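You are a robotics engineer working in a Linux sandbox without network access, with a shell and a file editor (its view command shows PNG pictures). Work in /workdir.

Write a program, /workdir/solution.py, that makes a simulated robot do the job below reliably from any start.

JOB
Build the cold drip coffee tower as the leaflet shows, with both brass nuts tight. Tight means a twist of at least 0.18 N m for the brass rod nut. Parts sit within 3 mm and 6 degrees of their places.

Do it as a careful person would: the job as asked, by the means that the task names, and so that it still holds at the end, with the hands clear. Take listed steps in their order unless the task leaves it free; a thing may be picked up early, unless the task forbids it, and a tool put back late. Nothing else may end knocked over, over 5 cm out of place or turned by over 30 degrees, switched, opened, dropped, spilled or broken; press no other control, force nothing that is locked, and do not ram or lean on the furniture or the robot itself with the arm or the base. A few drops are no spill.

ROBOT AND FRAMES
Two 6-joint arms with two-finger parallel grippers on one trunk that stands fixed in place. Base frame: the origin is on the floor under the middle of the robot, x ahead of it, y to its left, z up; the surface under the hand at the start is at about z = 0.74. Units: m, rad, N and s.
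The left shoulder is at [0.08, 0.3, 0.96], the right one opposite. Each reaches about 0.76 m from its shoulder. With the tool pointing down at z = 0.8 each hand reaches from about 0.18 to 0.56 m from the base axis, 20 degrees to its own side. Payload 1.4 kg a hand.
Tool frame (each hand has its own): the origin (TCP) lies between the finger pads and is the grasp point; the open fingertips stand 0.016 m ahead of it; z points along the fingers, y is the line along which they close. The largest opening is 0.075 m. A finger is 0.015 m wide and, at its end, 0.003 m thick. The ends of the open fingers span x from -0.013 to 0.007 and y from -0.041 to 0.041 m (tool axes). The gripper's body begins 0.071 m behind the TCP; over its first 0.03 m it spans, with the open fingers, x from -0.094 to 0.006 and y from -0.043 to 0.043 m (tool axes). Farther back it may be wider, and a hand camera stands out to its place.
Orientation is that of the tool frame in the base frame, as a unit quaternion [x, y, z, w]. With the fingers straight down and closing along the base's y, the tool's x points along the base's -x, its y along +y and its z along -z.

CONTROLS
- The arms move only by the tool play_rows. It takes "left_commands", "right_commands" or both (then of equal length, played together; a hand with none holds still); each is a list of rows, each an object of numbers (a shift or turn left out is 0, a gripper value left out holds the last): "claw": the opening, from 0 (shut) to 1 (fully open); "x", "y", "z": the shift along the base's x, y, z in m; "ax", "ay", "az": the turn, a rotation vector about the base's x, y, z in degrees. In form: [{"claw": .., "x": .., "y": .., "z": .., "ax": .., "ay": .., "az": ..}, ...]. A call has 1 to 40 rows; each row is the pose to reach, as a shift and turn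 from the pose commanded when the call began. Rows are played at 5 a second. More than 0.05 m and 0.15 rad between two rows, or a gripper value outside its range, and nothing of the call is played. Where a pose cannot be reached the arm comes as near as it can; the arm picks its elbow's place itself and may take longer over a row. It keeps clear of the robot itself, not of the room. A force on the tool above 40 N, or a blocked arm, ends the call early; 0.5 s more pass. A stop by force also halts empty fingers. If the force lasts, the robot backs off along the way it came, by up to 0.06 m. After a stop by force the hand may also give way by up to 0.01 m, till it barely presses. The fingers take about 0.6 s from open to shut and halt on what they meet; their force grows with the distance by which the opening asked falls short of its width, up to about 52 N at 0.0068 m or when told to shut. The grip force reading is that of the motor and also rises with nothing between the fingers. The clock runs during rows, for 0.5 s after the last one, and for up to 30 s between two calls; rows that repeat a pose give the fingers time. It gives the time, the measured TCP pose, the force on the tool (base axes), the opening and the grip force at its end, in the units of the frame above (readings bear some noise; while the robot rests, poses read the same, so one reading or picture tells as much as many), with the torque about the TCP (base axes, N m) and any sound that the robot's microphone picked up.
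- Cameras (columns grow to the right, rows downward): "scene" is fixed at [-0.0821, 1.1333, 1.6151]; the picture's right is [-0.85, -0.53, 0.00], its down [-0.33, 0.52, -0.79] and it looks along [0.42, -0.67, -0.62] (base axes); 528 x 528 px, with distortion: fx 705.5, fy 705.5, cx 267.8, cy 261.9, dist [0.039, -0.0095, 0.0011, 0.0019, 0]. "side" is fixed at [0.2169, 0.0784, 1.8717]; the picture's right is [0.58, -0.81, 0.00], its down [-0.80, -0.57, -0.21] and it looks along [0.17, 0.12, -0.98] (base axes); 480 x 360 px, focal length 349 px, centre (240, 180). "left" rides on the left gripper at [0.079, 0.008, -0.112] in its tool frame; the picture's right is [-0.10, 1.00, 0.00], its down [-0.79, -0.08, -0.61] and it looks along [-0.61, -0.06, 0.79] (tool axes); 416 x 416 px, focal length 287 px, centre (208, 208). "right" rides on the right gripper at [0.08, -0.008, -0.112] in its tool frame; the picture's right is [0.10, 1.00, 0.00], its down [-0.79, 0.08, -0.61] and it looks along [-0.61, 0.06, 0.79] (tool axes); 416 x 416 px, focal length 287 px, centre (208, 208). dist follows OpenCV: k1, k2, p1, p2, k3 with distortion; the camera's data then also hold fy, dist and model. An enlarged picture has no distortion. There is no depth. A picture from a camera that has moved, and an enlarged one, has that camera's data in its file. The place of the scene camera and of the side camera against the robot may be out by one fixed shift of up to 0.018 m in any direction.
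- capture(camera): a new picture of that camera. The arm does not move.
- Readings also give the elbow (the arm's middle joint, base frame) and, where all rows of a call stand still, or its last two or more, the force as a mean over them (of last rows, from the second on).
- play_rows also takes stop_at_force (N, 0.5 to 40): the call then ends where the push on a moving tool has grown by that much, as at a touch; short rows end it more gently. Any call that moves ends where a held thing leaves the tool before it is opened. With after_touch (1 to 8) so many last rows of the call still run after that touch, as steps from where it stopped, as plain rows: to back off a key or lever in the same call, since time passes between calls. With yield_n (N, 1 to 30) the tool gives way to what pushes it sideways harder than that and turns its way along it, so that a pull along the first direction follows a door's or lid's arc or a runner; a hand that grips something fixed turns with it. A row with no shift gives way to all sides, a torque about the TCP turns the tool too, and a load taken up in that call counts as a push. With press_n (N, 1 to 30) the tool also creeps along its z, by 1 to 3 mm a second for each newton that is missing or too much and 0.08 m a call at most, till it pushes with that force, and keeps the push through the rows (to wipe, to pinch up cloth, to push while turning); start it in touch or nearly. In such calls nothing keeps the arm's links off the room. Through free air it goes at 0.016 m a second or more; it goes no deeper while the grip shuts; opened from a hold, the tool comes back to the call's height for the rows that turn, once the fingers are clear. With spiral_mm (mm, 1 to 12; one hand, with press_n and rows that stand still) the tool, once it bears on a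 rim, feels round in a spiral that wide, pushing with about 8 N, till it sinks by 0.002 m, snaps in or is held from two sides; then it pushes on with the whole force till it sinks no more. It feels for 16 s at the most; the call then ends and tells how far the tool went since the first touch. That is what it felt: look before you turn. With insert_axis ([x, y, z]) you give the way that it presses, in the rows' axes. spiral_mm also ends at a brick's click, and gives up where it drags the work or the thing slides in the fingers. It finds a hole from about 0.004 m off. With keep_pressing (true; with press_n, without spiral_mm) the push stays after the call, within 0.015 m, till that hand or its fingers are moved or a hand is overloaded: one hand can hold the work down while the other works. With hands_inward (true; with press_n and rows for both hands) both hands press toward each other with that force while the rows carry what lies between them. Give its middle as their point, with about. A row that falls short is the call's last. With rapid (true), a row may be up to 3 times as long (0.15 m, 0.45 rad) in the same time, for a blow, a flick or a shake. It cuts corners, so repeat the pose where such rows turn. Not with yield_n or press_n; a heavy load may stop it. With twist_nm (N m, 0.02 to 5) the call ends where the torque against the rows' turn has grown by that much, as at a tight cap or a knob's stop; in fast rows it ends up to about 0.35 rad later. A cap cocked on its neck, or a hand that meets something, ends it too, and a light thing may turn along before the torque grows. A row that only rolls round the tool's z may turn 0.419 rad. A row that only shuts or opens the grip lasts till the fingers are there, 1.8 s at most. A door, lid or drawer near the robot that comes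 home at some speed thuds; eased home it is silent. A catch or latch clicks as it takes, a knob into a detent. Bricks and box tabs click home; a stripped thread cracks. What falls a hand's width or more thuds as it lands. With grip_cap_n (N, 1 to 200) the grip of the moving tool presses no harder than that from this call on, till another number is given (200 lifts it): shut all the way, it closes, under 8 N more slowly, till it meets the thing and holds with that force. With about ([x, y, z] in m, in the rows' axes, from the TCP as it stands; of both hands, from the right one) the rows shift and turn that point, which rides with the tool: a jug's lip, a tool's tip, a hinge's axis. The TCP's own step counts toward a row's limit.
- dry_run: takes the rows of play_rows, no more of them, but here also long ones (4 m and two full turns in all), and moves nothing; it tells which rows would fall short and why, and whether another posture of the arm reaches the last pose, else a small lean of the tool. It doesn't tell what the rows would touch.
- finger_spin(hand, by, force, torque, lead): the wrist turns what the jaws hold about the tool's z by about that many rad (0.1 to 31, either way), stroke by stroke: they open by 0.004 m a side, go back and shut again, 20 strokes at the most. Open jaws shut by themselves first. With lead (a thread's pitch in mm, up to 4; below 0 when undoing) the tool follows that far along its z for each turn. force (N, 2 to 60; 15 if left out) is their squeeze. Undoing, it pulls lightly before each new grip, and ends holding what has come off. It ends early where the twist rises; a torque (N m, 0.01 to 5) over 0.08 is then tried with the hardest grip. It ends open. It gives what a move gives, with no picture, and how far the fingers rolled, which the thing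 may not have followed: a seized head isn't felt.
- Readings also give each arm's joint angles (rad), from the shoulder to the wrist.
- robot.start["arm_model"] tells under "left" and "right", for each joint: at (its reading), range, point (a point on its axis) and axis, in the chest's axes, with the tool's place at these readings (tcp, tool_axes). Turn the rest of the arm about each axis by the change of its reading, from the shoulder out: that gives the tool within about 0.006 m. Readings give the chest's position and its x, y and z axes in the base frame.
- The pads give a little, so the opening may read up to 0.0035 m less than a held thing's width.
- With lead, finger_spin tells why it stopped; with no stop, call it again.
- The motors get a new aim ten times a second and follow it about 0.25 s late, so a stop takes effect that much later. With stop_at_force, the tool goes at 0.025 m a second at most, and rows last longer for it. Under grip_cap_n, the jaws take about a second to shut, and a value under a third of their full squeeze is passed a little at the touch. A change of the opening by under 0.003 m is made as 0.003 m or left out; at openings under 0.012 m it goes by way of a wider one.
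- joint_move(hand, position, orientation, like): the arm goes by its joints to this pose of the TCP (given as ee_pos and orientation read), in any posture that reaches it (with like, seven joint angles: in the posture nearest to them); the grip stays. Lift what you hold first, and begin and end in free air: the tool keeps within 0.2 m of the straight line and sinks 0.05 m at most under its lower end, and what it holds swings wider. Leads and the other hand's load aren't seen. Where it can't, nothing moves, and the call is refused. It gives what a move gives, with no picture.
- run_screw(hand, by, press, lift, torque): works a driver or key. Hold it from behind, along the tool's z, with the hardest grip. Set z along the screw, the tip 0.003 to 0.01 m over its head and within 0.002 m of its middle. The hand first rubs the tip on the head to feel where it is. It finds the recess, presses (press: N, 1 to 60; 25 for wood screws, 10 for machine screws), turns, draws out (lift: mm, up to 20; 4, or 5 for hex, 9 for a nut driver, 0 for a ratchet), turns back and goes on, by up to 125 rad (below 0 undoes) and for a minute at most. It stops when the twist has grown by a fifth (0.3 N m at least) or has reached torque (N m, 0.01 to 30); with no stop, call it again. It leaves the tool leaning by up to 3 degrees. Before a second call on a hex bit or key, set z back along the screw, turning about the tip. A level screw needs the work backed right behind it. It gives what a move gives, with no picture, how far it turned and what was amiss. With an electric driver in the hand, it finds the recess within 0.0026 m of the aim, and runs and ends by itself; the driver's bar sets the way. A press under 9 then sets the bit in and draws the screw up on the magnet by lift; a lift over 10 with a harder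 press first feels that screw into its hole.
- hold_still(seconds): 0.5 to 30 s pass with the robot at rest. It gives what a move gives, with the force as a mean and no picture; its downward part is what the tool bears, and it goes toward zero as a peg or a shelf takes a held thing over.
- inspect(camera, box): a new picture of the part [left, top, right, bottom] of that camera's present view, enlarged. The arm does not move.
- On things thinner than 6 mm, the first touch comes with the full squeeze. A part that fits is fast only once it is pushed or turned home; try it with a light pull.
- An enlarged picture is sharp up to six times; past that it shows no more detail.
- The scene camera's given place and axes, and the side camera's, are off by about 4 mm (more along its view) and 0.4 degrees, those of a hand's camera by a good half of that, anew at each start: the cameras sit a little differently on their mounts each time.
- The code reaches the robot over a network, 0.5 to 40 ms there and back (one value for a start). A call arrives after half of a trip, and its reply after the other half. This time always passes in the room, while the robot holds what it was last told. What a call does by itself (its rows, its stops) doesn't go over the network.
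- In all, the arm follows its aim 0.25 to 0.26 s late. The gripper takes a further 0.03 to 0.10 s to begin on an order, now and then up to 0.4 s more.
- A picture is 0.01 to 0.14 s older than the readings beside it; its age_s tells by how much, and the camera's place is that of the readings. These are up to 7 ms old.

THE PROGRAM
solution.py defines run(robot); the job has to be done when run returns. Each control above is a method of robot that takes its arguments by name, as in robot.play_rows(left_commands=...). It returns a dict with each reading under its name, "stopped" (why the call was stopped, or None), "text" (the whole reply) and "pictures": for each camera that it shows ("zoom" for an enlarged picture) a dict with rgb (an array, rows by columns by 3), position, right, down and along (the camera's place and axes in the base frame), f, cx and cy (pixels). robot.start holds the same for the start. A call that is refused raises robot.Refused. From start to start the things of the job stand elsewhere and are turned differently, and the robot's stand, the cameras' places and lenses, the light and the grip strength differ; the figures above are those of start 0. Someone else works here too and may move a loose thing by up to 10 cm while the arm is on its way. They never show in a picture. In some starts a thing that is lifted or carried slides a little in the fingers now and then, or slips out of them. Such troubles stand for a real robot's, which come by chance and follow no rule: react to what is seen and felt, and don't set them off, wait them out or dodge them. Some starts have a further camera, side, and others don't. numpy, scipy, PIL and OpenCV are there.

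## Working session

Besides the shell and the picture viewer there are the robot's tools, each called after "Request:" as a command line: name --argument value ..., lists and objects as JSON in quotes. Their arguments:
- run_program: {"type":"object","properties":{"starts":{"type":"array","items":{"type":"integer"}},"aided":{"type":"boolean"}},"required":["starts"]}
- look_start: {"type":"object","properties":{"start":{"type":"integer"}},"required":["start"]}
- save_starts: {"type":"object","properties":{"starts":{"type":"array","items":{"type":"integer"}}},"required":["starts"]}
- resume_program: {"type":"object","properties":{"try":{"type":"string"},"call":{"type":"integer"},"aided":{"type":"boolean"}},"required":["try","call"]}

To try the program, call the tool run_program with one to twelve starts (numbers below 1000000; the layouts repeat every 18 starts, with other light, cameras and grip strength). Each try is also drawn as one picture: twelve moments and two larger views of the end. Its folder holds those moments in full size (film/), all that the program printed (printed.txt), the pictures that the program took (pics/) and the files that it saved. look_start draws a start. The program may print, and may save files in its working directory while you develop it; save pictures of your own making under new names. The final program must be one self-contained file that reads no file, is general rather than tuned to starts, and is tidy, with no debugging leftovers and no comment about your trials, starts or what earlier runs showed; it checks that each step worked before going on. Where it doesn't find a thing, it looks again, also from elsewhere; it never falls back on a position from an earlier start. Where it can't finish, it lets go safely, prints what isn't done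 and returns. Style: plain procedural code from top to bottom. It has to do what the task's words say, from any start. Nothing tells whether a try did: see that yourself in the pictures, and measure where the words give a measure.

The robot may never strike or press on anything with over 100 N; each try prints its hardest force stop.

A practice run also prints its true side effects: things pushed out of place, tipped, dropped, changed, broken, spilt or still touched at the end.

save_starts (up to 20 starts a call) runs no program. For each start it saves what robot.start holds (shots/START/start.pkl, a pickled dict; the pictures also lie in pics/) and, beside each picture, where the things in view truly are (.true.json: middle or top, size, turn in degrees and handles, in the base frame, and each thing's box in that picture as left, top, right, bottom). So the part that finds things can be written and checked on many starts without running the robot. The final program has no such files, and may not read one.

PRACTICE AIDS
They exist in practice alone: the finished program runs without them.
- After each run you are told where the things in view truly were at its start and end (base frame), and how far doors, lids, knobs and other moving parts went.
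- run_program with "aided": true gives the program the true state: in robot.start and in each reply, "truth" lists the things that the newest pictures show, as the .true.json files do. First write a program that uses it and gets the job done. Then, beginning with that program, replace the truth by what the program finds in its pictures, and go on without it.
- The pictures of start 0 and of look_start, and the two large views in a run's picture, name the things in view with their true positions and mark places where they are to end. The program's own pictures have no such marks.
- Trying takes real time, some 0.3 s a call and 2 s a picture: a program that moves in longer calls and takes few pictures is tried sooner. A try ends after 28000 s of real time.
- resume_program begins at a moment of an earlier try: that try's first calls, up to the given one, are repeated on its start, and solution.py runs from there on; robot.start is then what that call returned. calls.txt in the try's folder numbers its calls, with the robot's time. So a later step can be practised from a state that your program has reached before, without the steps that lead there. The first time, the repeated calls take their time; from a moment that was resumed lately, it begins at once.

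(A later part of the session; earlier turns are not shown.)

```bash
cd /workdir && cat src/70_grasp* src/80_steps* src/85_nuts* src/90_run*
```

```text
# ---------------------------------------------------------------- choosing grasps

# For each kind: how high over its foot the fingertips end and how wide it is there (mm), and the squeeze (N).
GRIPS = {"mat": (3.5, 58, 20), "beaker": (35, 56, 25), "long": (76, 26, 48), "short": (50, 26, 48),
         "yoke": (2, 68, 48), "cup": (30, 54, 25), "sieve": (32, 12, 25), "spreader": (5, 56, 25),
         "nut": (3, 26, 25), "flask": (50, 56, 25), "valve": (88, 12, 30), "lid": (5.5, 58, 25)}
PAD = np.array([1, 0, 11]) * MM
TILTS = np.arange(-20, 86, 7) * DEG
HEADINGS = np.arange(0, 360, 6) * DEG


def grasps(kind):
    """Tool poses in a part's own frame, by tilt and heading."""
    heights = (GRIPS[kind][0] + 5 * (np.cos(TILTS) + np.abs(np.sin(TILTS)))) * MM
    return np.array([[tool_pose(UP * height, heading, tilt) @ pose(np.eye(3), -PAD) for heading in HEADINGS]
                     for height, tilt in zip(heights, TILTS)])


def wide_opening(kind):
    return min(FULL_OPENING, (GRIPS[kind][1] + 20) * MM)


def narrow_opening(kind):
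    return min(FULL_OPENING, (GRIPS[kind][1] + 10) * MM)


def strain(hand, tools, lift, opening, things):
    """How awkward it is to bring the tool to each pose from lift above it; infinite where it can't be done."""
    links = solve_joints(hand, np.array([shifted(tools, UP * z) for z in np.r_[0, np.linspace(0.012, lift, 3)]]))
    room = joint_room(hand, links).min(0)
    free = np.where(room > 0.03, 0.04, 0.0)
    for level in links:
        free[free > MM] = np.minimum(free[free > MM], clearance(hand, level[free > MM], opening, things))
    stretch = (0.95 - links[..., 2].min(0)).clip(0)
    cost = 0.1 / room.clip(0.03) + 4 * MM / free.clip(MM) + 10 * stretch ** 2 + links[0, ..., 4:] ** 2 @ [1, 0.15]
    return np.where(free > MM, cost, np.inf)


def strain_at(hand, part, T, lift, opening):
    things = without(THINGS, part) + [dict(part, T=T)]
    return strain(hand, T @ grasps(part["kind"]), lift, opening, things) + 0.5 * (TILTS[:, None] - 0.3) ** 2


def over_stroke(costs, angle):
    """For each heading, the worst cost along a clockwise turn by this angle."""
    return np.max([np.roll(costs, k, -1) for k in range(round(angle / HEADINGS[1]) + 1)], 0)


def best_grasp(kind, taking, leaving):
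    """The cost and index of the best grasp for both ends of a move. Only the yoke's heading carries over."""
    if kind == "yoke":
        total = taking + np.minimum(leaving, np.roll(leaving, len(HEADINGS) // 2, 1))
    else:
        total = taking + leaving.min(1, keepdims=True)
    return total.min(), np.unravel_index(total.argmin(), total.shape)


def hover_height(kind):
    return max(0.04, SHAPES[kind]["height"] - GRIPS[kind][0] * MM + 0.02)


def free_spots(part):
    """Poses on the table, in front of the base and beside it, where the part would stand well clear of all else."""
    base = the("base")["T"][:3, 3]
    spots = [upright(x, y, TABLE, RANDOM.uniform(0, np.pi)) for x in base[0] + np.arange(-0.19, 0.13, 0.035)
             for y in base[1] + np.arange(-0.45, 0.46, 0.035)]
    points = SHAPES[part["kind"]]["points"][::7]
    room = room_around(apply_each(np.array(spots), points), 0.0, without(surroundings(), part))
    edge = base[0] - 0.22 + SHAPES[part["kind"]]["radius"]
    return [T for T, free in zip(spots, room) if free > 0.03 and T[0, 3] > edge]


def plan_move(part, place):
    """The hand and grasp with which to take a part, and where to bring it: to its place if one grasp
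    serves both ends, else to a spot on the table where it can be taken anew. None if there is no way."""
    kind = part["kind"]
    taking = {hand: strain_at(hand, part, part["T"], hover_height(kind), wide_opening(kind)) for hand in HANDS}
    for drop in place["drops"]:
        end, lift = shifted(pose_of(place), UP * drop), place["over"] + 0.02 - drop
        leaving = {hand: over_stroke(strain_at(hand, part, end, lift, narrow_opening(kind)), place["turn"]) for hand in HANDS}
        cost, index, hand = min(best_grasp(kind, taking[hand], leaving[hand]) + (hand,) for hand in HANDS)
        if cost < 6:
            return hand, grasps(kind)[index], place
        takers, leavers = ([hand for hand in HANDS if costs[hand].min() < 6] for costs in (taking, leaving))
        if not (takers and leavers):
            continue
        shoulders = np.array([ARMS[min(HANDS, key=lambda h: costs[h].min())]["mount"][:2, 3] for costs in (taking, leaving)])
        spots = sorted(free_spots(part), key=lambda T: np.abs(np.linalg.norm(T[:2, 3] - shoulders, axis=1) - 0.46).max()
                       + RANDOM.uniform(0, 0.1))
        plans = []
        for T in spots[:20]:
            between = {hand: strain_at(hand, part, T, hover_height(kind), wide_opening(kind)) for hand in {*takers, *leavers}}
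            cost, index, hand = min(best_grasp(kind, taking[hand], between[hand]) + (hand,) for hand in takers)
            onward = min(best_grasp(kind, between[h], leaving[h])[0] for h in leavers)
            if np.isfinite(cost) and onward < 5.5:
                plans.append((cost + 2 * onward, hand, grasps(kind)[index], table_place(T)))
            if len(plans) == 4:
                break
        if plans:
            return min(plans, key=lambda plan: plan[0])[1:]
    return None


def table_place(T):
    return {"T": T, "gate": 0.0, "over": 0.015, "drops": [0.0], "turn": 0.0, "leeway": 6 * MM}


def pose_of(place):
    return the("base")["T"] @ place["seat"] if "seat" in place else place["T"]


# ---------------------------------------------------------------- taking and placing

def holding(hand):
    """Tells whether the hand still has its part; if not, that part counts as lost."""
    arm = ARMS[hand]
    if arm["held"] and arm["opening"] < 0.35 * GRIPS[arm["held"]["kind"]][1] * MM:
        arm["held"]["lost"], arm["held"] = True, None
    return arm["held"] is not None


def pick(robot, hand, part, grasp):
    """Takes a part up. Tells whether the hand then holds it."""
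    arm, kind, expected = ARMS[hand], part["kind"], part["T"]
    hover, pad = hover_height(kind), pose(np.eye(3), PAD)
    if not travel(robot, hand, solve_joints(hand, shifted(expected @ grasp, UP * hover)), wide_opening(kind)):
        return False
    views = watch(robot, part, middle_of(part), 0.16)
    notice_moves(views, expected[:3, 3])
    for height in (SHAPES[kind]["height"] - (GRIPS[kind][0] - 8) * MM, 0.0):
        if not refit(views, part, on_table(part, 5)):
            part["lost"] = True
        if part.get("lost") or np.linalg.norm(twist_between(expected, part["T"]) * [1, 1, 1, 0, 0, 0.1]) > 0.01:
            glide(robot, hand, shifted(expected @ grasp, UP * hover))
            return False
        error = arm_error(views, hand, middle_of(part))
        target = shifted(part["T"] @ grasp, -error)
        if height:
            glide(robot, hand, shifted(target, UP * height))
            views = [take_view(robot, hand)]
    if poise(robot, hand, pad, target @ pad, 5 * MM, 1.1 * MM):
        dip(robot, hand, PAD, apply(target, PAD)[2])
        if tool_now(hand)[2, 3] < target[2, 3] + 3 * MM:
            set_opening(robot, hand, 0, GRIPS[kind][2])
            arm["held"], arm["grip"] = part, inverse(tool_now(hand)) @ shifted(part["T"], -error)
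            arm["grip"][1, 3] = 0
    glide(robot, hand, shifted(tool_now(hand), UP * hover), 0.01, free=False)
    return holding(hand)


def sight_load(robot, hand, centre, slide=0.2):
    """Measures how the held part lies against the things round centre. Tells from how many sides it was seen."""
    arm = ARMS[hand]
    part = arm["held"]
    sides = refit(watch(robot, part, centre, 0.11), part, in_the_air(part), slide)
    if sides:
        arm["grip"] = inverse(tool_now(hand)) @ part["T"]
    part["T"] = tool_now(hand) @ arm["grip"]
    return sides


def bring_observer(robot, hand, centre, attempt):
    """Has the idle hand's camera look at centre from the working hand's side."""
    sight = centre - lens_now(hand)["T"][:3, 3]
    aside, elevation = ((75, 25), (45, 20), (110, 35))[attempt % 3]
    look_at(robot, OTHER[hand], centre, np.arctan2(sight[1], sight[0]) + SIDE[hand] * aside * DEG, elevation * DEG)


def plan_placing(hand, place):
    """The easiest of the turns that the held part may have at its place, and how far over that it is let go."""
    part = ARMS[hand]["held"]
    turns = np.array([upright(0, 0, 0, yaw) for yaw in ((0, np.pi) if part["kind"] == "yoke" else HEADINGS)])
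    for drop in place["drops"]:
        costs = strain(hand, shifted(pose_of(place) @ turns, UP * drop) @ inverse(ARMS[hand]["grip"]),
                       place["over"] + 0.015 - drop, narrow_opening(part["kind"]), without(THINGS, part))
        costs = over_stroke(costs, place["turn"])
        if np.isfinite(costs.min()):
            return turns[costs.argmin()], drop
    return None, 0.0


def line_up(robot, hand, place, attempt):
    """Brings the held part just over the mouth of its fit, till it is seen to be on course.
    Later attempts aim a little aside. Returns the part's goal and drop, or None."""
    arm = ARMS[hand]
    part = arm["held"]
    turned, drop = plan_placing(hand, place)
    if turned is None:
        return None
    aside = 1.5 * MM * (attempt > 1) * turn(UP * 2.4 * attempt)[0]
    above = shifted(pose_of(place) @ turned, UP * (place["over"] + 0.02)) @ inverse(arm["grip"])
    if not (travel(robot, hand, solve_joints(hand, above)) and holding(hand)):
        return None
    centre = pose_of(place)[:3, 3] + UP * place["over"]
    vantages = [0, 1, 2] if "seat" in place else []
    if vantages and not can_see(OTHER[hand], part):
        bring_observer(robot, hand, centre, vantages.pop(0))
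    for look in range(7):
        sides = sight_load(robot, hand, centre, 1.0 if attempt and not look else 0.2)
        while sides < 2 and vantages:
            bring_observer(robot, hand, centre, vantages.pop(0))
            sides = sight_load(robot, hand, centre)
        goal = shifted(pose_of(place) @ turned, aside)
        over, mouth = (shifted(goal, UP * place[level]) for level in ("over", "gate"))
        miss = course(hand, arm["grip"], over)[1] * [1, 1, 0, 0.012, 0.012, 0.06 * (part["kind"] == "yoke")]
        if sides and look and np.linalg.norm(miss) < place["leeway"] * (0.9 + look / 8):
            ready = place["gate"] == place["over"] or poise(robot, hand, arm["grip"], mouth, 6 * MM, place["leeway"] / 2)
            return (goal, drop) if ready and holding(hand) else None
        if not (sides and poise(robot, hand, arm["grip"], over, 7 * MM, place["leeway"] / 2) and holding(hand)):
            break
    return None


def lower(robot, hand, goal, gate, drop):
    """Lowers the held part through the mouth of its fit, to the height drop over its goal."""
    part, grip = ARMS[hand]["held"], ARMS[hand]["grip"]
    foot, floor = grip[:3, 3], goal[2, 3] + drop
    if gate - drop > 7 * MM and not dip(robot, hand, foot, goal[2, 3] + gate - 7 * MM, 2.5 * MM):
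        return False
    while part["T"][2, 3] > floor + 12 * MM:
        z = max(part["T"][2, 3] - 0.03, floor + 5 * MM)
        glide(robot, hand, shifted(goal, UP * (z - goal[2, 3])) @ inverse(grip), 0.006, free=False)
        if part["T"][2, 3] > z + 7 * MM or not holding(hand):
            return False
    dip(robot, hand, foot, floor, MM)
    return holding(hand) and part["T"][2, 3] < floor + 2.5 * MM


def ease_off(robot, hand, opening):
    """Takes the strain out of the arm, and opens the hand."""
    play(robot, hand, [ARMS[hand]["gears"]])
    set_opening(robot, hand, opening)


def put(robot, hand, place):
    """Sets the held part into a place, lets go and draws the hand up. Tells whether it got that far."""
    arm = ARMS[hand]
    kind = arm["held"]["kind"]
    for attempt in range(5):
        goal, drop = line_up(robot, hand, place, attempt) or (None, 0.0)
        if goal is not None and lower(robot, hand, goal, place["gate"], drop):
            if not place["turn"] or start_thread(robot, hand, place):
                arm["held"] = None
                ease_off(robot, hand, narrow_opening(kind))
                lift = min(place["over"] - drop, TABLE + ROD_TOP + 0.03 - tool_now(hand)[2, 3])
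                glide(robot, hand, shifted(tool_now(hand), UP * max(hover_height(kind), lift)), 0.012)
                return True
        if not holding(hand):
            break
        rise = pose_of(place)[2, 3] + place["over"] + 0.015 - arm["held"]["T"][2, 3]
        if rise > 0 and np.linalg.norm((pose_of(place) - arm["held"]["T"])[:2, 3]) < 0.02:
            glide(robot, hand, shifted(tool_now(hand), UP * rise), 0.01, free=False)
        if not holding(hand):
            break
    return False


def set_down(robot, hand):
    """Stands the held part on a free spot of the table."""
    part = ARMS[hand]["held"]
    handy = ARMS[hand]["mount"][:2, 3] + [0.3, 0]
    for T in sorted(free_spots(part), key=lambda T: np.linalg.norm(T[:2, 3] - handy))[:30]:
        if holding(hand) and plan_placing(hand, table_place(T))[0] is not None:
            put(robot, hand, table_place(T))


def seated(robot, part, place):
    """Looks at a part that has been let go. Tells whether it sits in its place."""
    part["T"] = upright(*pose_of(place)[:3, 3], yaw_of(part["T"]))
    if not refit(watch(robot, part, middle_of(part), 0.11), part, in_the_air(part), 0.6):
        part["lost"] = True
        return False
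    return np.linalg.norm(middle_of(part) - middle_of(dict(part, T=pose_of(place)))) < 3 * MM and lean_of(part["T"]) < 5 * DEG


# ---------------------------------------------------------------- the nuts

PITCH = 1.25 * MM
NUT_HOME = 190 * MM
FIRST_TURN = 48 * DEG
STIFFNESS = np.array([45, 80, 100, 15, 5, 6])
LAG_SCATTER = np.array([5, 8, 12, 12, 5, 4]) * 1e-3
# Well over the 0.18 N m asked for, and short of the twist that would turn the tower on the table.
TIGHT = 0.28


def swivel(robot, hand, centre, tool, start, end, free=False):
    """Swings a tool pose round the upright axis through centre, from one angle to another.
    Returns the clockwise twist that the hand then exerts, reckoned from how far its joints lag."""
    angles = np.linspace(start, end, int(abs(end - start) / 0.1) + 2)[1:]
    path = solve_joints(hand, np.array([upright(*centre, a) @ upright(*-centre) @ tool for a in angles]))
    ARMS[hand]["drag"] = DRAG.copy()
    if not follow(robot, hand, path, free=free):
        return 0.0
    J = jacobian(frames_at(hand, links_now(hand)), centre)[[0, 1, 2, 5]] / (STIFFNESS * LAG_SCATTER)
    return -np.linalg.lstsq(J.T, (path[-1] - links_now(hand)) / LAG_SCATTER, rcond=None)[0][3]


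def start_thread(robot, hand, place):
    """Gives the held nut its first turn, if it is seen to sit on the rod's tip."""
    nut = ARMS[hand]["held"]
    if not sight_load(robot, hand, middle_of(nut)) or np.linalg.norm((nut["T"] - pose_of(place))[:3, 3]) > 2 * MM:
        return False
    swivel(robot, hand, middle_of(nut), shifted(tool_now(hand), -1.5 * MM * UP), 0, -place["turn"])
    return True


def plan_strokes(nut):
    """The hand, first grasp and angle of the longest clockwise stroke that can be made with ease."""
    costs = {hand: strain_at(hand, nut, nut["T"], 0.025, wide_opening("nut")) + TILTS[:, None] ** 2 for hand in HANDS}
    plans = []
    for hand in HANDS:
        for angle in np.array([120, 96, 72, 48, 30]) * DEG:
            total = over_stroke(costs[hand], angle) + 3 / angle
            plans.append((total.min(), hand, grasps("nut").reshape(-1, 4, 4)[total.argmin()], angle))
    cost, *plan = min(plans, key=lambda plan: plan[0])
    return plan if np.isfinite(cost) else None


def stroke(robot, hand, centre, tool, angle, twists):
    """Turns the gripped nut by up to the angle, in steps that shorten as its twist grows over the
    usual one. Notes each step's twist. Returns the angle turned and whether the nut is tight."""
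    turned = 0.0
    while turned < angle - DEG and ARMS[hand]["opening"] > 0.02:
        step = min(np.clip(TIGHT + 0.04 - twists[-1] + np.median(twists), 3 * DEG, 20 * DEG), angle - turned)
        twists.append(swivel(robot, hand, centre, tool, -turned, -turned - step))
        turned += step
        if twists[-1] - max(np.median(twists), 0) > TIGHT:
            return turned, True
    return turned, False


def tighten(robot, nut):
    """Runs a nut down its rod stroke by stroke. Tells whether it ended tight."""
    plan = plan_strokes(nut)
    if plan is None:
        return False
    hand, grasp, angle = plan
    opening, twists, tight = wide_opening("nut"), [0.0], False
    park(robot, OTHER[hand], middle_of(nut)[None])
    if not travel(robot, hand, solve_joints(hand, shifted(nut["T"] @ grasp, UP * 0.025)), opening):
        return False
    for count in range(int(9 * 2 * np.pi / angle)):
        if count % 4 == 0:
            views = watch(robot, nut, middle_of(nut), 0.11)
            refit(views, nut, loosen(nut, 0.5), 0.6)
            error = arm_error(views, hand, middle_of(nut))
        nut["T"] = pose_of(nut)
        centre, tool = middle_of(nut) - error, shifted(nut["T"] @ grasp, -error)
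        for _ in range(3):
            if np.linalg.norm(apply(tool_now(hand), PAD) - apply(tool, PAD)) > 2.5 * MM:
                glide(robot, hand, tool)
        set_opening(robot, hand, 0, 30)
        turned, tight = stroke(robot, hand, centre, tool, angle, twists)
        nut["seat"] = upright(*nut["seat"][:2, 3], max(NUT_HOME, nut["seat"][2, 3] - PITCH * turned / (2 * np.pi)))
        ease_off(robot, hand, opening)
        if tight or not turned:
            break
        swivel(robot, hand, centre, tool, -turned, 0, free=True)
    glide(robot, hand, shifted(tool_now(hand), UP * 0.025))
    return tight


# ---------------------------------------------------------------- the job

# The leaflet's steps: the kind of part, its place along the base, and three heights of its foot (mm):
# when seated, where it has to find its way into its fit, and where it clears what is already there.
STEPS = (("mat", 0, 20, 24, 24), ("beaker", 0, 29, 29, 29), ("long", 1, 20, 200, 200), ("long", -1, 20, 200, 200),
         ("yoke", 0, 108, 200, 200), ("cup", 0, 102, 118, 118), ("sieve", 0, 105, 121, 158),
         ("spreader", 0, 152, 158, 158), ("short", 1, 118, 200, 200), ("short", -1, 118, 200, 200),
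         ("yoke", 0, 180, 200, 200), ("nut", 1, 197.5, 200, 200), ("nut", -1, 197.5, 200, 200),
         ("flask", 0, 174, 190, 190), ("valve", 0, 177, 193, 260), ("lid", 0, 254, 281, 281))


def do_step(robot, kind, side, seat, gate, over):
    """Brings one part to its place on the tower. Tells whether it is seen to sit there."""
    place = {"seat": upright(side * ROD_X, 0, seat * MM), "gate": (gate - seat) * MM, "over": (over - seat) * MM,
             "drops": [drop * MM for drop in (0, 1.5, 3, 8, 16, 30) if drop <= gate - seat],
             "turn": FIRST_TURN * (kind == "nut"), "leeway": MM}
    part = max((thing for thing in loose_parts() if thing["kind"] == kind),
               key=lambda thing: side * apply(inverse(pose_of(place)), thing["T"][:3, 3])[0])
    for _ in range(8):
        if part.pop("lost", False) and not search_for(robot, part):
            return False
        plan = plan_move(part, place)
        if plan is None:
            return False
        hand, grasp, target = plan
        park(robot, OTHER[hand], np.array([middle_of(part), pose_of(target)[:3, 3]]))
        if pick(robot, hand, part, grasp) and put(robot, hand, target):
            seated(robot, part, target)
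            if target is place:
                part["seat"], part["T"] = place["seat"], pose_of(place)
                return kind != "nut" or tighten(robot, part)
        elif holding(hand):
            set_down(robot, hand)
            if holding(hand):
                return False
    return False


def run(robot):
    if not survey(robot):
        print("Nothing built. Not found:", ", ".join(missing_kinds()))
        return
    for number, step in enumerate(STEPS):
        if not do_step(robot, *step):
            print("Not done:", ", ".join(kind for kind, *_ in STEPS[number:]))
            break
    for hand in HANDS:
        park(robot, hand)
```

```bash
cd /workdir && cat dev/hooks.py tools/build.sh tools/ed.py tools/lg.sh tools/ov.py tools/brief.py tools/dbg.py; ls dev tools
```

```text
# ================================================================ DEV HOOKS
import pickle, time, os, traceback, copy
np.set_printoptions(precision=1, suppress=True, linewidth=200)
DEV = dict(calls=0, t=0.0, n=0, truth=[], log=[], moves=[], step=-1, t0=time.time(), last=None)
def log(*a):
    DEV['log'].append('%4d %5.0f ' % (DEV['calls'], DEV['t']) + ' '.join(str(x) for x in a))
class Spy:
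    def __init__(s, r): s.r = r; s.start = r.start; s.Refused = r.Refused
    def __getattr__(s, name):
        def call(**kw):
            rep = getattr(s.r, name)(**kw); DEV['calls'] += 1; DEV['t'] = rep.get('t', DEV['t']); DEV['truth'] = rep.get('truth') or DEV['truth']
            if 'left_ee_pos' in rep: DEV['last'] = rep
            if rep.get('stopped'): log('STOPPED', rep['stopped'])
            for k in rep:
                if 'sound' in k or 'hear' in k: log('SOUND', rep[k])
            for line in rep.get('text', '').splitlines():
                if any(w in line.lower() for w in ('sound', 'hear', 'thud', 'crack', 'short', 'click')) and 'spindle' not in line: log('TEXT', line[:200])
            return rep
        return call
def hook(name):
    def deco(f):
        g = globals()[name]
        globals()[name] = lambda *a, **k: f(g, *a, **k)
    return deco
def overlay(views, tag, size=520):
    ims = []
    for view in views:
        k = size / view['rgb'].shape[0]
        I = cv2.resize(np.clip(view['rgb'], 0, 255).astype(np.uint8), None, fx=k, fy=k)
        for t in THINGS:
            if in_sight(view, t):
                for p in project(view, outline(view, t, surroundings())[0]):
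                    if abs(p).max() < 5000: cv2.circle(I, tuple((((p + .5) * k - .5) * 16).round().astype(int)), 8, (255, 0, 255), -1, cv2.LINE_AA, 4)
        c = cv2.resize(view['clear'], I.shape[1::-1], interpolation=0); I[cv2.morphologyEx(c, cv2.MORPH_GRADIENT, np.ones((2, 2))) > 0] = (255, 255, 0)
        ims.append(I)
    if ims: cv2.imwrite('o%04d_%s.jpg' % (DEV['calls'], tag), np.hstack(ims)[:, :, ::-1])
def rel(T):
    L = inverse(the('base')['T']) @ T
    return '%s lean %s yaw %.1f' % (L[:3, 3] / MM, L[:2, 2] / DEG, yaw_of(L) / DEG)
def slim(v): return {k: x for k, x in v.items() if k not in ('rgb', 'maps')} | dict(T=v['T'].copy(), clear=np.packbits(v['clear']))
@hook('make_view')
def _(g, picture, camera):
    return dict(g(picture, camera), jpg=cv2.imencode('.jpg', np.clip(picture['rgb'], 0, 255).astype(np.uint8), [1, 95, cv2.IMWRITE_JPEG_SAMPLING_FACTOR, cv2.IMWRITE_JPEG_SAMPLING_FACTOR_444])[1])
def dump(tag, views, thing=None):
    pickle.dump(dict(views=[slim(v) for v in views], things=THINGS, thing=thing, tint=TABLE_TINT, arms=ARMS, truth=DEV['truth']), open('v%04d_%s.pkl' % (DEV['calls'], tag), 'wb'))
@hook('watch')
def _(g, robot, thing, *a, **k):
    views = g(robot, thing, *a, **k); dump(thing['kind'], views, thing); return views
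@hook('refit')
def _(g, views, thing, *a, **k):
    T0 = thing['T'].copy(); V0 = [v['T'].copy() for v in views]; r = g(views, thing, *a, **k); p = middle_of(thing)
    log(' refit', thing['kind'], r, rel(thing['T']), 'moved', twist_between(T0, thing['T']) / [MM, MM, MM, DEG, DEG, DEG],
        *['%s %.2f/%.1f %s' % (v['camera'][:2], *support([v], thing, surroundings(), 1.2), (apply(v['T'] @ inverse(T), p) - p) / MM) for v, T in zip(views, V0)])
    overlay(views, thing['kind']); return r
@hook('poise')
def _(g, robot, hand, mark, goal, *a, **k):
    n = DEV['calls']; r = g(robot, hand, mark, goal, *a, **k)
    log(' poise', r, DEV['calls'] - n, -course(hand, mark, goal)[1] / [MM, MM, MM, DEG, DEG, DEG], 'h %.1f' % (((tool_now(hand) @ mark)[2, 3] - goal[2, 3]) / MM), 'el %.2f' % links_now(hand)[2]); return r
@hook('stroke')
def _(g, robot, hand, centre, tool, angle, twists):
    n = len(twists); r = g(robot, hand, centre, tool, angle, twists)
    log(' stroke', round(r[0] / DEG), r[1], [round(100 * x) for x in twists[n:]], DEV['last'][hand + '_torque'][2], ARMS[hand]['opening']); return r
@hook('dip')
def _(g, robot, hand, point, z, *a):
    n = DEV['calls']; q = links_now(hand); r = g(robot, hand, point, z, *a)
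    log(' dip', r, DEV['calls'] - n, '%.1f' % ((apply(tool_now(hand), point)[2] - z) / MM), 'dq', ((links_now(hand) - q) * 1e3).round().astype(int), 'lag', ((ARMS[hand]['aim'] - ARMS[hand]['gears']) * 1e3).round().astype(int)); return r
@hook('follow')
def _(g, robot, hand, path, opening=None, free=True):
    q0 = links_now(hand); d0 = ARMS[hand]['drag'].copy(); l0 = ARMS[hand]['aim'] - ARMS[hand]['gears']; r = g(robot, hand, path, opening, free)
    DEV['moves'].append(dict(call=DEV['calls'], hand=hand, q0=q0, path=np.array(path), q1=links_now(hand), drag=d0, lag0=l0, lag=ARMS[hand]['aim'] - ARMS[hand]['gears'], free=free)); return r
@hook('lower')
def _(g, robot, hand, goal, *a):
    n = DEV['calls']; part = ARMS[hand]['held']; r = g(robot, hand, goal, *a)
    log(' lower', r, DEV['calls'] - n, twist_between(goal, part['T']) / [MM, MM, MM, DEG, DEG, DEG], 'F', DEV['last'][hand + '_force']); return r
@hook('seated')
def _(g, robot, part, *a):
    r = g(robot, part, *a); c = middle_of(part)
    for t in sorted(DEV['truth'], key=lambda t: np.linalg.norm(t['centre'] - c))[:1]: log(' TRUTH', t['name'], t['centre'], t['foot_top_z'], t['tilt'], t['yaw'])
    return r
@hook('set_opening')
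def _(g, robot, hand, *a):
    r = g(robot, hand, *a); log(' opening', a, ARMS[hand]['opening'], DEV['last'][hand + '_grasp_force']); return r
@hook('plan_move')
def _(g, part, place):
    t = time.time(); r = g(part, place)
    log('plan', part['kind'], part['T'][:3, 3] / MM, r and (r[0], 'tilt %.0f' % (180 - lean_of(part['T'] @ r[1]) / DEG), 'seat' in r[2]), '%.1fs' % (time.time() - t)); return r
@hook('plan_strokes')
def _(g, nut):
    r = g(nut); log('strokes', r and (r[0], 'tilt %.0f' % (180 - lean_of(r[1]) / DEG), round(r[2] / DEG))); return r
for _name in ('tighten', 'start_thread', 'set_down', 'bring_observer', 'pick', 'put', 'seated', 'search_for', 'find_again', 'travel', 'line_up', 'look_at', 'plan_placing'):
    @hook(_name)
    def _(g, *a, _name=_name, **k):
        r = g(*a, **k)
        if _name == 'plan_placing':
            if r[0] is None or r[1]: log(_name, r[0] is not None, r[1])
        elif not r or _name not in ('travel', 'line_up', 'look_at'): log(_name, bool(r))
        return r
@hook('take_stock')
def _(g, views):
    log('stock before', missing_kinds(), *['%s %.2f' % (t['kind'][:4], support(views, t, surroundings(), 1.2)[0]) for t in THINGS], 'real %.0f' % (time.time() - DEV['t0']))
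    g(views); log('stock after', missing_kinds()); DEV['views'] = views
def checkpoint():
    pickle.dump((ARMS, THINGS, TABLE_TINT, FIXED_CAMERAS, HAND_LENSES, DEV['step'], DEV['calls']), open('state%02d.pkl' % (DEV['step'] + 1), 'wb'))
    open('log.txt', 'w').write('\n'.join(DEV['log']) + '\n')
@hook('survey')
def _(g, robot):
    if RESUME:
        a, t, c, f, h, DEV['skip'], DEV['calls'] = pickle.loads(RESUME)
        ARMS.update(a); THINGS[:] = t; TABLE_TINT.update(c); FIXED_CAMERAS.update(f); HAND_LENSES.update(h); return True
    r = g(robot); dump('survey', DEV.pop('views'))
    for hand in HANDS: log('cal', hand, ARMS[hand]['calibration'] * SPREAD * 1e3)
    log('base', *[(t['T'][:2, 3] / MM, round(yaw_of(t['T']) / DEG, 1)) for t in THINGS if t['kind'] in ('base', 'leaflet')], list(FIXED_CAMERAS))
    checkpoint(); return r
@hook('do_step')
def _(g, robot, *a):
    DEV['step'] += 1
    if DEV['step'] <= DEV.get('skip', -1): return True
    if DEV['step'] >= STOP: raise SystemExit
    log('==== STEP', DEV['step'], a, 'real %.0f' % (time.time() - DEV['t0'])); r = g(robot, *a); checkpoint(); return r
@hook('run')
def _(g, robot):
    try: g(Spy(robot))
    except SystemExit: pass
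    except Exception: log(traceback.format_exc()); print(traceback.format_exc()[-600:])
    log('end real %.0f' % (time.time() - DEV['t0'])); print('step', DEV['step'], DEV['log'][-1])
    open('log.txt', 'w').write('\n'.join(DEV['log']) + '\n'); pickle.dump(DEV['moves'], open('moves.pkl', 'wb'))
#!/bin/bash
# build.sh final | build.sh dev [stop step] [state.pkl] [extra hook file]
cd /workdir; cat src/*.py > solution.py
if [ "$1" != final ]; then
  cat dev/hooks.py >> solution.py
  echo "STOP = ${2:-99}" >> solution.py
  python3 -c "import sys,base64;f='$3';print('import base64\nRESUME =', 'base64.b64decode(%r)'%base64.b64encode(open(f,'rb').read()) if f not in ('','-') else None)" >> solution.py
  [ -n "$4" ] && cat $4 >> solution.py
fi
python3 -c "import solution" && wc -l solution.py
def sub(f,a,b,new):
    f=[g for g in __import__("glob").glob("/workdir/src/%s*"%f)][0] if f[0].isdigit() else f
    s=open(f).read(); i=s.index(a); j=s.index(b,i+1) if b else len(s); open(f,"w").write(s[:i]+new+s[j:])
def rep(f,a,b):
    f=[g for g in __import__("glob").glob("/workdir/src/%s*"%f)][0] if f[0].isdigit() else f
    s=open(f).read(); assert a in s,a; open(f,"w").write(s.replace(a,b))
#!/bin/bash
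# lg.sh run from to [pattern] [width]
awk -v a=$2 -v b=$3 '$1>=a && $1<=b' /workdir/runs/$1/log.txt | grep -E "${4:-.}" | sed -E 's/^ *([0-9]+) +[0-9]+ +/\1 /; s/ +/ /g; s/\[ /[/g; s/ \]/]/g; s/ yaw [-0-9.]+//; s/([0-9])\.([] ])/\1\2/g; s/([^0-9])0\./\1./g; s/True/T/; s/False/F/' | cut -c1-${5:-110}
import sys,glob,cv2,numpy as np
# ov.py cols size run:call[:index] ...
cols,size=int(sys.argv[1]),int(sys.argv[2]); ims=[]
for a in sys.argv[3:]:
    r,c,*k=a.split(':'); I=cv2.imread(glob.glob('/workdir/runs/%s/o%04d_*.jpg'%(r.replace('_','_start'),int(c)))[0])
    n=max(1,I.shape[1]//520)
    for i in ([int(x) for x in k[0]] if k else range(n)):
        J=cv2.resize(I[:,i*520:(i+1)*520],(size,size),interpolation=cv2.INTER_AREA); cv2.putText(J,a,(4,14),0,.5,(0,0,255)); ims.append(J)
while len(ims)%cols: ims.append(ims[0]*0)
cv2.imwrite('/tmp/m.png',np.vstack([np.hstack(ims[i:i+cols]) for i in range(0,len(ims),cols)]))
import sys,re
for r in sys.argv[1:]:
    out=[];last=None
    for l in open('/workdir/runs/%s/log.txt'%r.replace('_','_start')):
        w=l.split()
        if len(w)<3: continue
        s=' '.join(w[2:]); x=None
        if 'STEP' in s: x='| %s %s'%(w[0],re.search(r"'(\w+)'",s).group(1))
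        elif s.startswith('plan '): m=re.search(r"\('(\w)\w+', 'tilt (-?\d+)', (\w)",s); x=m and m.group(1)+m.group(2)+('' if m.group(3)=='T' else '>tbl') or 'NOPLAN'
        elif s.startswith(('STOPPED','SOUND')): x='!%s@%s'%('left' if 'left the tool' in s else s[6:30],w[0])
        elif s.startswith('bring_obs'): x='o'
        elif len(w)>3 and w[3]=='False' and w[2] not in('dip',): x=w[2][:7]+'@'+w[0]
        elif s.startswith(('search_for','end','Trace','nudge','right_','find_again')): x=s[:16]
        if x and x.split('@')[0]==last and '|' not in x: out[-1]+='+'
        elif x: out.append(x); last=x.split('@')[0]
    print(r,' '.join(out)); print()
import sys,glob,pickle,time,json
sys.path.insert(0,'/workdir/tools')
for _f in sorted(glob.glob('/workdir/src/*.py')): exec(compile(open(_f).read(),_f,'exec'))
from truth import LAB
np.set_printoptions(precision=2,suppress=True,linewidth=220)
def draw(view,things,k=2,crop=None):
    I=cv2.resize(np.clip(view['rgb'],0,255).astype(np.uint8),None,fx=k,fy=k,interpolation=cv2.INTER_CUBIC)
    for t in things:
        e=outline(view,t,things)
        for p in project(view,e[0]):
            if abs(p).max()<5000: cv2.circle(I,tuple((((p+.5)*k-.5)*16).round().astype(int)),10,(255,0,255),-1,cv2.LINE_AA,4)
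    c=cv2.resize(view['clear'],None,fx=k,fy=k,interpolation=0); I[cv2.morphologyEx(c,cv2.MORPH_GRADIENT,np.ones((2,2)))>0]=(255,255,0)
    return I
COL=np.array([(140,60,0),(255,170,80),(255,255,0),(0,0,255),(255,0,0),(0,255,0),(160,160,160),(0,0,0),(0,255,255)],np.float32)
def labels(view):
    S=np.stack([view['maps'][m]*w for m,w in zip(range(9),[.95,.9,1,1,.93,1,.9,0,.6])]); return (COL[S.argmax(0)]*S.max(0)[...,None]).astype(np.uint8)
def save(ims,cols,f='/tmp/m.png',size=None):
    if size: ims=[cv2.resize(i,(size,size*i.shape[0]//i.shape[1]),interpolation=cv2.INTER_AREA) for i in ims]
    h=max(i.shape[0] for i in ims); w=max(i.shape[1] for i in ims)
    M=np.zeros((h*((len(ims)+cols-1)//cols),w*cols,3),np.uint8)
    for k,i in enumerate(ims): M[k//cols*h:k//cols*h+i.shape[0],k%cols*w:k%cols*w+i.shape[1]]=i
    cv2.imwrite(f,M[:,:,::-1])
def from_truth(T): return [dict(kind=LAB[t['name']],T=upright(*t['centre'][:2],TABLE,t['yaw']*DEG)) for t in T]
def plot(series,w=300,h=240,title='',line=False):
    I=np.full((h,w,3),255,np.uint8); X=np.concatenate([np.asarray(s[0],float) for s in series]);Y=np.concatenate([np.asarray(s[1],float) for s in series])
    x0,x1,y0,y1=X.min(),X.max()+1e-9,Y.min(),Y.max()+1e-9
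    f=lambda x,y:(int(8+(x-x0)/(x1-x0)*(w-16)),int(h-8-(y-y0)/(y1-y0)*(h-30)))
    cv2.line(I,f(x0,0),f(x1,0),(200,200,200));cv2.line(I,f(0,y0),f(0,y1),(200,200,200)); cv2.rectangle(I,(0,0),(w-1,h-1),(0,0,0))
    for s,c in zip(series,[(255,0,0),(0,150,0),(0,0,255),(0,0,0),(200,0,200),(0,170,170)]*9):
        P=[f(x,y) for x,y in zip(*s)]
        for p in P: cv2.circle(I,p,2,c,-1)
        if line: cv2.polylines(I,[np.array(P,np.int32)],False,c)
    cv2.putText(I,'%s x%.3g..%.3g y%.3g..%.3g'%(title,x0,x1,y0,y1),(3,12),0,.38,(0,0,0)); return I
def load(f):
    D=pickle.load(open(glob.glob(f)[0],'rb')); TABLE_TINT.update(D['tint']); ARMS.update(D['arms']); THINGS[:]=D['things']; V=[]
    for v in D['views']:
        rgb=cv2.imdecode(v['jpg'],1).astype(np.float32); h,w=rgb.shape[:2]
        V.append(dict(v,rgb=cv2.GaussianBlur(rgb,(0,0),.7),raw=rgb,maps=material_maps(rgb,TABLE_TINT[v['camera']]),clear=np.unpackbits(v['clear'])[:h*w].reshape(h,w)))
    return V,D
def crop(view,things,p,r,size=400,dots=True):
    c=project(view,np.array(p,float)); k=size/(2*r*view['f']/np.linalg.norm(p-view['T'][:3,3]))
    M=np.array([[k,0,size/2-k*c[0]],[0,k,size/2-k*c[1]]]); I=cv2.warpAffine(np.clip(view.get('raw',view['rgb']),0,255).astype(np.uint8),M,(size,size),flags=cv2.INTER_CUBIC)
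    for t in things if dots else []:
        for q in project(view,outline(view,t,things)[0])*k+M[:,2]:
            if abs(q).max()<5000: cv2.circle(I,tuple((q*16).round().astype(int)),12,(255,0,255),-1,cv2.LINE_AA,4)
    return I
def residuals(R,V,things,kinds):
    for v in V:
        for t in things:
            k=pixels_per_mm(v,t)
            if t['kind'] not in kinds or k<.8 or not in_sight(v,t): continue
            e=outline(v,t,things); m=find_edges(v,e,int(3*k+1))
            if not m or not len(m['points']): continue
            idx=[np.abs(e[0]-p).sum(1).argmin() for p in m['points']]
            P=apply(inverse(t['T']),m['points'])*1e3; N=e[1][idx]@t['T'][:3,:3]
            for p,n,o,mat in zip(P,N,m['offset']/k,m['material']):
                if t['kind'] in('base','yoke') and mat!=GREY and abs(p[0])>50: p[0]-=70*np.sign(p[0])
                r=np.hypot(*p[:2]); nr=(n[:2]@p[:2])/r
                if t['kind']=='base' and mat==GREY: r=95 if abs(p[0])>94.2 else 50; nr=np.hypot(*n[:2])
                if t['kind']=='yoke' and abs(abs(p[1])-15)<.001: r=15.1; nr=abs(n[1])
                side=abs(n[2])<.06
                R.setdefault((t['kind'],int(mat),-1 if side else round(p[2],1),round(float(r),1)),[]).append((nr,n[2],o,k))
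def report(R):
    last=None
    for key in sorted(R):
        A=np.array(R[key])
        if len(A)<25: continue
        w=A[:,3].copy()
        for _ in range(8):
            x=np.linalg.solve((A[:,:2].T*w)@A[:,:2]+.5*np.eye(2),(A[:,:2].T*w)@A[:,2]); e=A[:,2]-A[:,:2]@x; w=A[:,3]/(1+(e/.5)**2)
        if key[0]!=last: print('\n'+key[0],end=': '); last=key[0]
        print(f"m{key[1]} r{key[3]}{x[0]:+.1f}"+(f" z{key[2]}{x[1]:+.1f}" if key[2]>=0 else '')+f" ({np.median(abs(e)):.1f})",end='; ')
    print()
def marks(v,t,r=.03,size=400):
    p=middle_of(t); w=dict(v,raw=v['raw']*(.7+.3*v['clear'][...,None])+(1-v['clear'][...,None])*[0,0,50]); I=crop(w,[],p,r,size)
    c=project(v,p); k=size/(2*r*v['f']/np.linalg.norm(p-v['T'][:3,3])); e=outline(v,t,surroundings()); tol=max(1.2,1.2*pixels_per_mm(v,t)); m=find_edges(v,e,int(2*tol))
    f=lambda q:tuple((((q-c)*k+size/2)*16).round().astype(int))
    for q in project(v,e[0]): cv2.circle(I,f(q),14,(255,0,255),-1,cv2.LINE_AA,4)
    if m:
        for q,o in zip(m['pixels'],m['offset']): cv2.circle(I,f(q),16,(0,255,0) if abs(o)<tol else (255,0,0),-1,cv2.LINE_AA,4)
    cv2.putText(I,'%s %.2f/%.1f'%(v['camera'],*support([v],t,surroundings())),(4,14),0,.5,(255,255,0)); return I
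dev:
hooks.py
kin0.py
layouts.pkl
x_capture.py
x_elbow.py
x_nut.py

tools:
brief.py
build.sh
cal006.py
dbg.py
ed.py
lg.sh
mont.py
ov.py
plantest.py
rect.py
shapefit.py
surveytest.py
truth.py
```

```bash
cd /workdir && tools/lg.sh 016_start5 1304 1745 'stroke|thread|lower|seated|TRUTH|plan|tighten|STOP' 150 | head -70
```

```text
1304 TRUTH wooden yoke [.405, .211, .925] [.92, .93] 0 -92.0
1304 seated T
1304 plan nut [205 529.4 740] ('left', 'tilt 15', T) 2.0s
1315 plan nut [205.3 530.6 740] ('left', 'tilt 15', T) 1.9s
1337 lower T 1 [-.9 .7 .4 -.8 .1 -.1] F [-2.3, -.4, 1.9]
1341 start_thread T
1347 TRUTH brass rod nut [.407, .281, .945] [.937, .953] 0 -1.0
1347 seated T
1347 strokes ('left', 'tilt 8', 120)
1362 stroke 120 F [-2, 1, 1, 1, 1, 1, 0] .06 .025
1374 stroke 120 F [-1, -2, 0, 2, -2, 0, -2] .06 .025
1387 stroke 120 F [1, -2, -1, 0, -1, -1, -2] .0 .025
1399 stroke 120 F [-1, 0, 1, -1, 1, -2, 1] .08 .025
1412 stroke 120 F [0, 0, 0, 0, -2, -2, 0] .01 .025
1424 stroke 120 F [1, 0, -1, -1, 0, -1, 1] .05 .025
1436 stroke 120 F [-1, 0, -1, -1, -1, -1, -1] .01 .025
1448 stroke 120 F [-3, -1, 0, 0, -1, -1, 0] .04 .025
1461 stroke 120 F [0, -2, 1, -2, 0, -1, -2] .03 .025
1473 stroke 120 F [0, 1, -1, -1, 0, 1, 0] .02 .025
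1486 stroke 120 F [-2, 0, 0, 1, -1, -1, 0] .04 .025
1498 stroke 120 F [0, 0, -1, -1, 1, 1, 2] .1 .025
1511 stroke 120 F [-1, 1, 1, 0, -1, 0, 0] .05 .025
1523 stroke 120 F [0, -1, 2, 0, 0, 2, 0] .07 .025
1535 stroke 120 F [1, 0, 1, 0, 0, 3, -1] .04 .0247
1547 stroke 120 F [2, 1, 1, -1, 2, 2, 0] .05 .0247
1560 stroke 120 F [-1, 2, -1, 0, 0, 1, 0] .08 .0247
1575 stroke 120 F [1, 1, 3, 4, 15, 19, 24, 20, 16, 10] .14 .025
1594 stroke 120 F [23, 21, 17, 10, 24, 22, 15, 7, 22, 15, 5, 21, 15, 11] .19 .025
1612 stroke 120 F [18, 24, 23, 19, 12, 18, 19, 13, 9, 20, 16, 8, 19] .28 .0247
1631 stroke 120 F [15, 9, 20, 13, 14, 22, 17, 9, 23, 22, 15, 11, 20] .32 .0247
1648 stroke 120 F [15, 5, 21, 15, 11, 20, 14, 11, 21, 15, 8, 21] .35 .0247
1666 stroke 120 F [16, 5, 26, 19, 11, 24, 19, 15, 9, 19, 12, 17, 22] .36 .0247
1684 stroke 120 F [15, 11, 25, 21, 15, 12, 22, 17, 6, 22, 15, 11, 25] .35 .0247
1703 stroke 120 F [23, 18, 8, 21, 15, 12, 22, 17, 7, 19, 14, 16, 26] .34 .0244
1722 stroke 120 F [20, 16, 14, 25, 21, 12, 22, 20, 12, 15, 22, 16, 11, 24] .37 .0244
1740 stroke 120 F [20, 16, 16, 22, 19, 9, 22, 15, 15, 20, 16, 17, 23] .35 .0244
1745 tighten F
```

```bash
cd /workdir && tools/lg.sh 016_start8 1015 1100 . 200 | head -70
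```

```text
1015 refit yoke 2 [0 -.9 180.2] lean [.2 -0] moved [1 .2 .2 -.2 0 -0] le .97/.7 [.7 -1.8 -.2] ri .99/.8 [-.2 -2.1 0] sc .99/.5 [.2 0 -.1] si 1.00/.1 [-.2 0 -0]
1015 TRUTH wooden yoke [.456, .06, .925] [.92, .93] 0 -90.0
1015 seated T
1015 ==== STEP 11 ('nut', 1, 197.5, 200, 200) real 2597
1015 plan nut [300.1 193.1 740] ('left', 'tilt 22', T) 2.7s
1020 refit nut 2 [127.8 160.3 0] lean [0 0] moved [.1 .1 0 0 0 0] le 1.00/1.0 [-.5 .3 -1.4] sc 1.00/.8 [.1 -0 -0]
1022 refit nut 1 [127.6 160.6 0] lean [0 0] moved [-.3 -.2 0 0 0 0] le 1.00/1.0 [-.4 .5 -1.3]
1023 poise T 1 [.8 .3 0 0 -.1 -.1] h 4.5 el 2.61
1025 dip T 2 .1 dq [-1 17 1 0 0 0] lag [-7 24 5 6 -9 4]
1026 opening (0, 25) .0246 25.1
1027 STOPPED stopped in row 6 (left hand): the held thing left the tool; the commanded pose is now the measured one
1027 pick F
1031 find_again T
1031 search_for T
1031 plan nut [359.2 184.2 740] ('left', 'tilt 22', T) 2.3s
1035 refit nut 1 [117.8 102.9 0] lean [0 0] moved [-1.4 -.4 0 0 0 0] le 1.00/1.0 [-.1 -.4 -.7] sc .32/.8 [.1 .1 -.2]
1037 refit nut 1 [117.9 103.6 0] lean [0 0] moved [-.8 .2 0 0 0 0] le 1.00/1.0 [-0 -.1 -.5]
1038 poise T 1 [-0 -.6 0 -.1 .2 -.2] h 5.3 el 2.37
1040 dip T 2 -.6 dq [0 19 1 -1 -3 -1] lag [-7 21 8 0 -11 -9]
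1041 opening (0, 25) .0248 24.6
1042 pick T
1045 bring_observer F
1048 refit nut 2 [70.1 -2.9 217.2] lean [-.3 1.2] moved [2.4 -1.7 -1.6 .2 -1.3 0] le 1.00/.7 [.6 -2 -.2] ri .85/.5 [-.7 -1.2 -.4] sc 1.00/.5 [0 0 -.1]
1052 poise T 4 [.1 -.1 0 0 -.3 .1] h 7.8 el 1.35
1055 refit nut 2 [69.6 -.7 207.8] lean [.5 2.8] moved [.4 -.2 -0 -.1 -1.5 0] le .97/.7 [.3 -1.9 -.2] ri .82/.5 [-.2 -1.3 -.4] sc .83/.4 [0 .1 -.1]
1059 dip T 4 .9 dq [-3 22 1 0 -2 0] lag [7 36 2 4 11 -5]
1059 lower T 4 [-.1 -1.2 .9 .1 -1.6 -0] F [-3.3, .9, 3.0]
1062 refit nut 2 [69.7 -.6 198.4] lean [1.3 2.5] moved [.7 .9 -.1 -1.4 -.9 -0] le .97/.7 [.7 -1 0] ri .85/.5 [-.3 -1.1 -.4] sc .96/.5 [0 .1 -.1]
1063 start_thread T
1065 opening (.036000000000000004,) .0356 .0
1066 put T
1069 refit nut 2 [70.2 -1.2 198.8] lean [.7 -1.2] moved [1.2 .2 1.3 -.8 1.2 0] le .98/1.0 [1 -.2 .2] ri .94/1.0 [-.3 -1.3 -.4] sc 1.00/.9 [-0 0 -.1]
1069 TRUTH brass rod nut [.457, .13, .948] [.94, .956] 180 54.0
1069 seated T
1069 strokes ('left', 'tilt 22', 120)
1074 refit nut 2 [69.8 -1.2 198.2] lean [0 0] moved [.8 -.2 .7 0 0 0] le 1.00/1.0 [1.1 -.4 -.5] sc 1.00/1.0 [-.2 .1 -0]
1078 opening (0, 30) .0244 29.2
1085 stroke 120 F [-5, -3, -1, -5, -4, -3, -2] .01 .0244
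1087 opening (.046,) .0464 .0
1090 opening (0, 30) .0 20.2
1090 stroke 0 F [] -.03 .0
1092 opening (.046,) .0464 .1
1093 tighten F
1094 end real 2858
```

```bash
cd /workdir && python3 tools/brief.py 016_5 016_8; ls runs/016_start5 | grep -v -E '^(o|v)[0-9]{4}' | tr '\n' ' '; grep -E 'STEP' runs/016_start8/log.txt | awk '{print $1,$6,$NF}' | tr '\n' ';'
```

```text
016_5 | 76 mat l29 o | 116 beaker l8 o | 158 long l36 o lower@227++++ put@327 set_dow@340 l36 o lower@376++++ put@475 set_dow@488 l36 o lower@527+++ | 636 long l36 o lower@680++++ put@785 set_dow@798 r50 o lower@834 | 867 yoke l22 find_again True o | 915 cup l22 o | 952 sieve l22 travel@955 pick@955 l22 o lower@998+ seated@1045 | 1045 spreader l36 find_again True o++ lower@1092 | 1154 short l22 o | 1206 short r50 find_again True o | 1250 yoke l15 pick@1262 l15 o | 1304 nut l15 poise@1314 pick@1315 l15 o tighten@1745 end real 6743

016_8 | 76 mat l36 o | 120 beaker r29 o | 177 long l36 o lower@225++++ put@317 set_dow@331 l36 o lower@365+++ | 472 long r43 o lower@520+ | 574 yoke l29 find_again True pick@581 l29 o | 623 cup l36 o | 661 sieve r36 o | 738 spreader r29 o lower@784+ | 844 short l36 o | 884 short l43 o lower@915 | 949 yoke l43 poise@976 pick@977 l43 o | 1015 nut l22 !left@1027 pick@1027 find_again True search_for True l22 o tighten@1093 end real 2858

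calls.txt film film.png log.txt moves.pkl pics printed.txt solution.py state00.pkl state01.pkl state02.pkl state03.pkl state04.pkl state05.pkl state06.pkl state07.pkl state08.pkl state09.pkl state10.pkl state11.pkl state12.pkl 76 ('mat', 319;120 ('beaker', 405;177 ('long', 513;472 ('long', 1271;574 ('yoke', 1564;623 ('cup', 1670;661 ('sieve', 1757;738 ('spreader', 1930;844 ('short', 2181;884 ('short', 2287;949 ('yoke', 2461;1015 ('nut', 2597;
```

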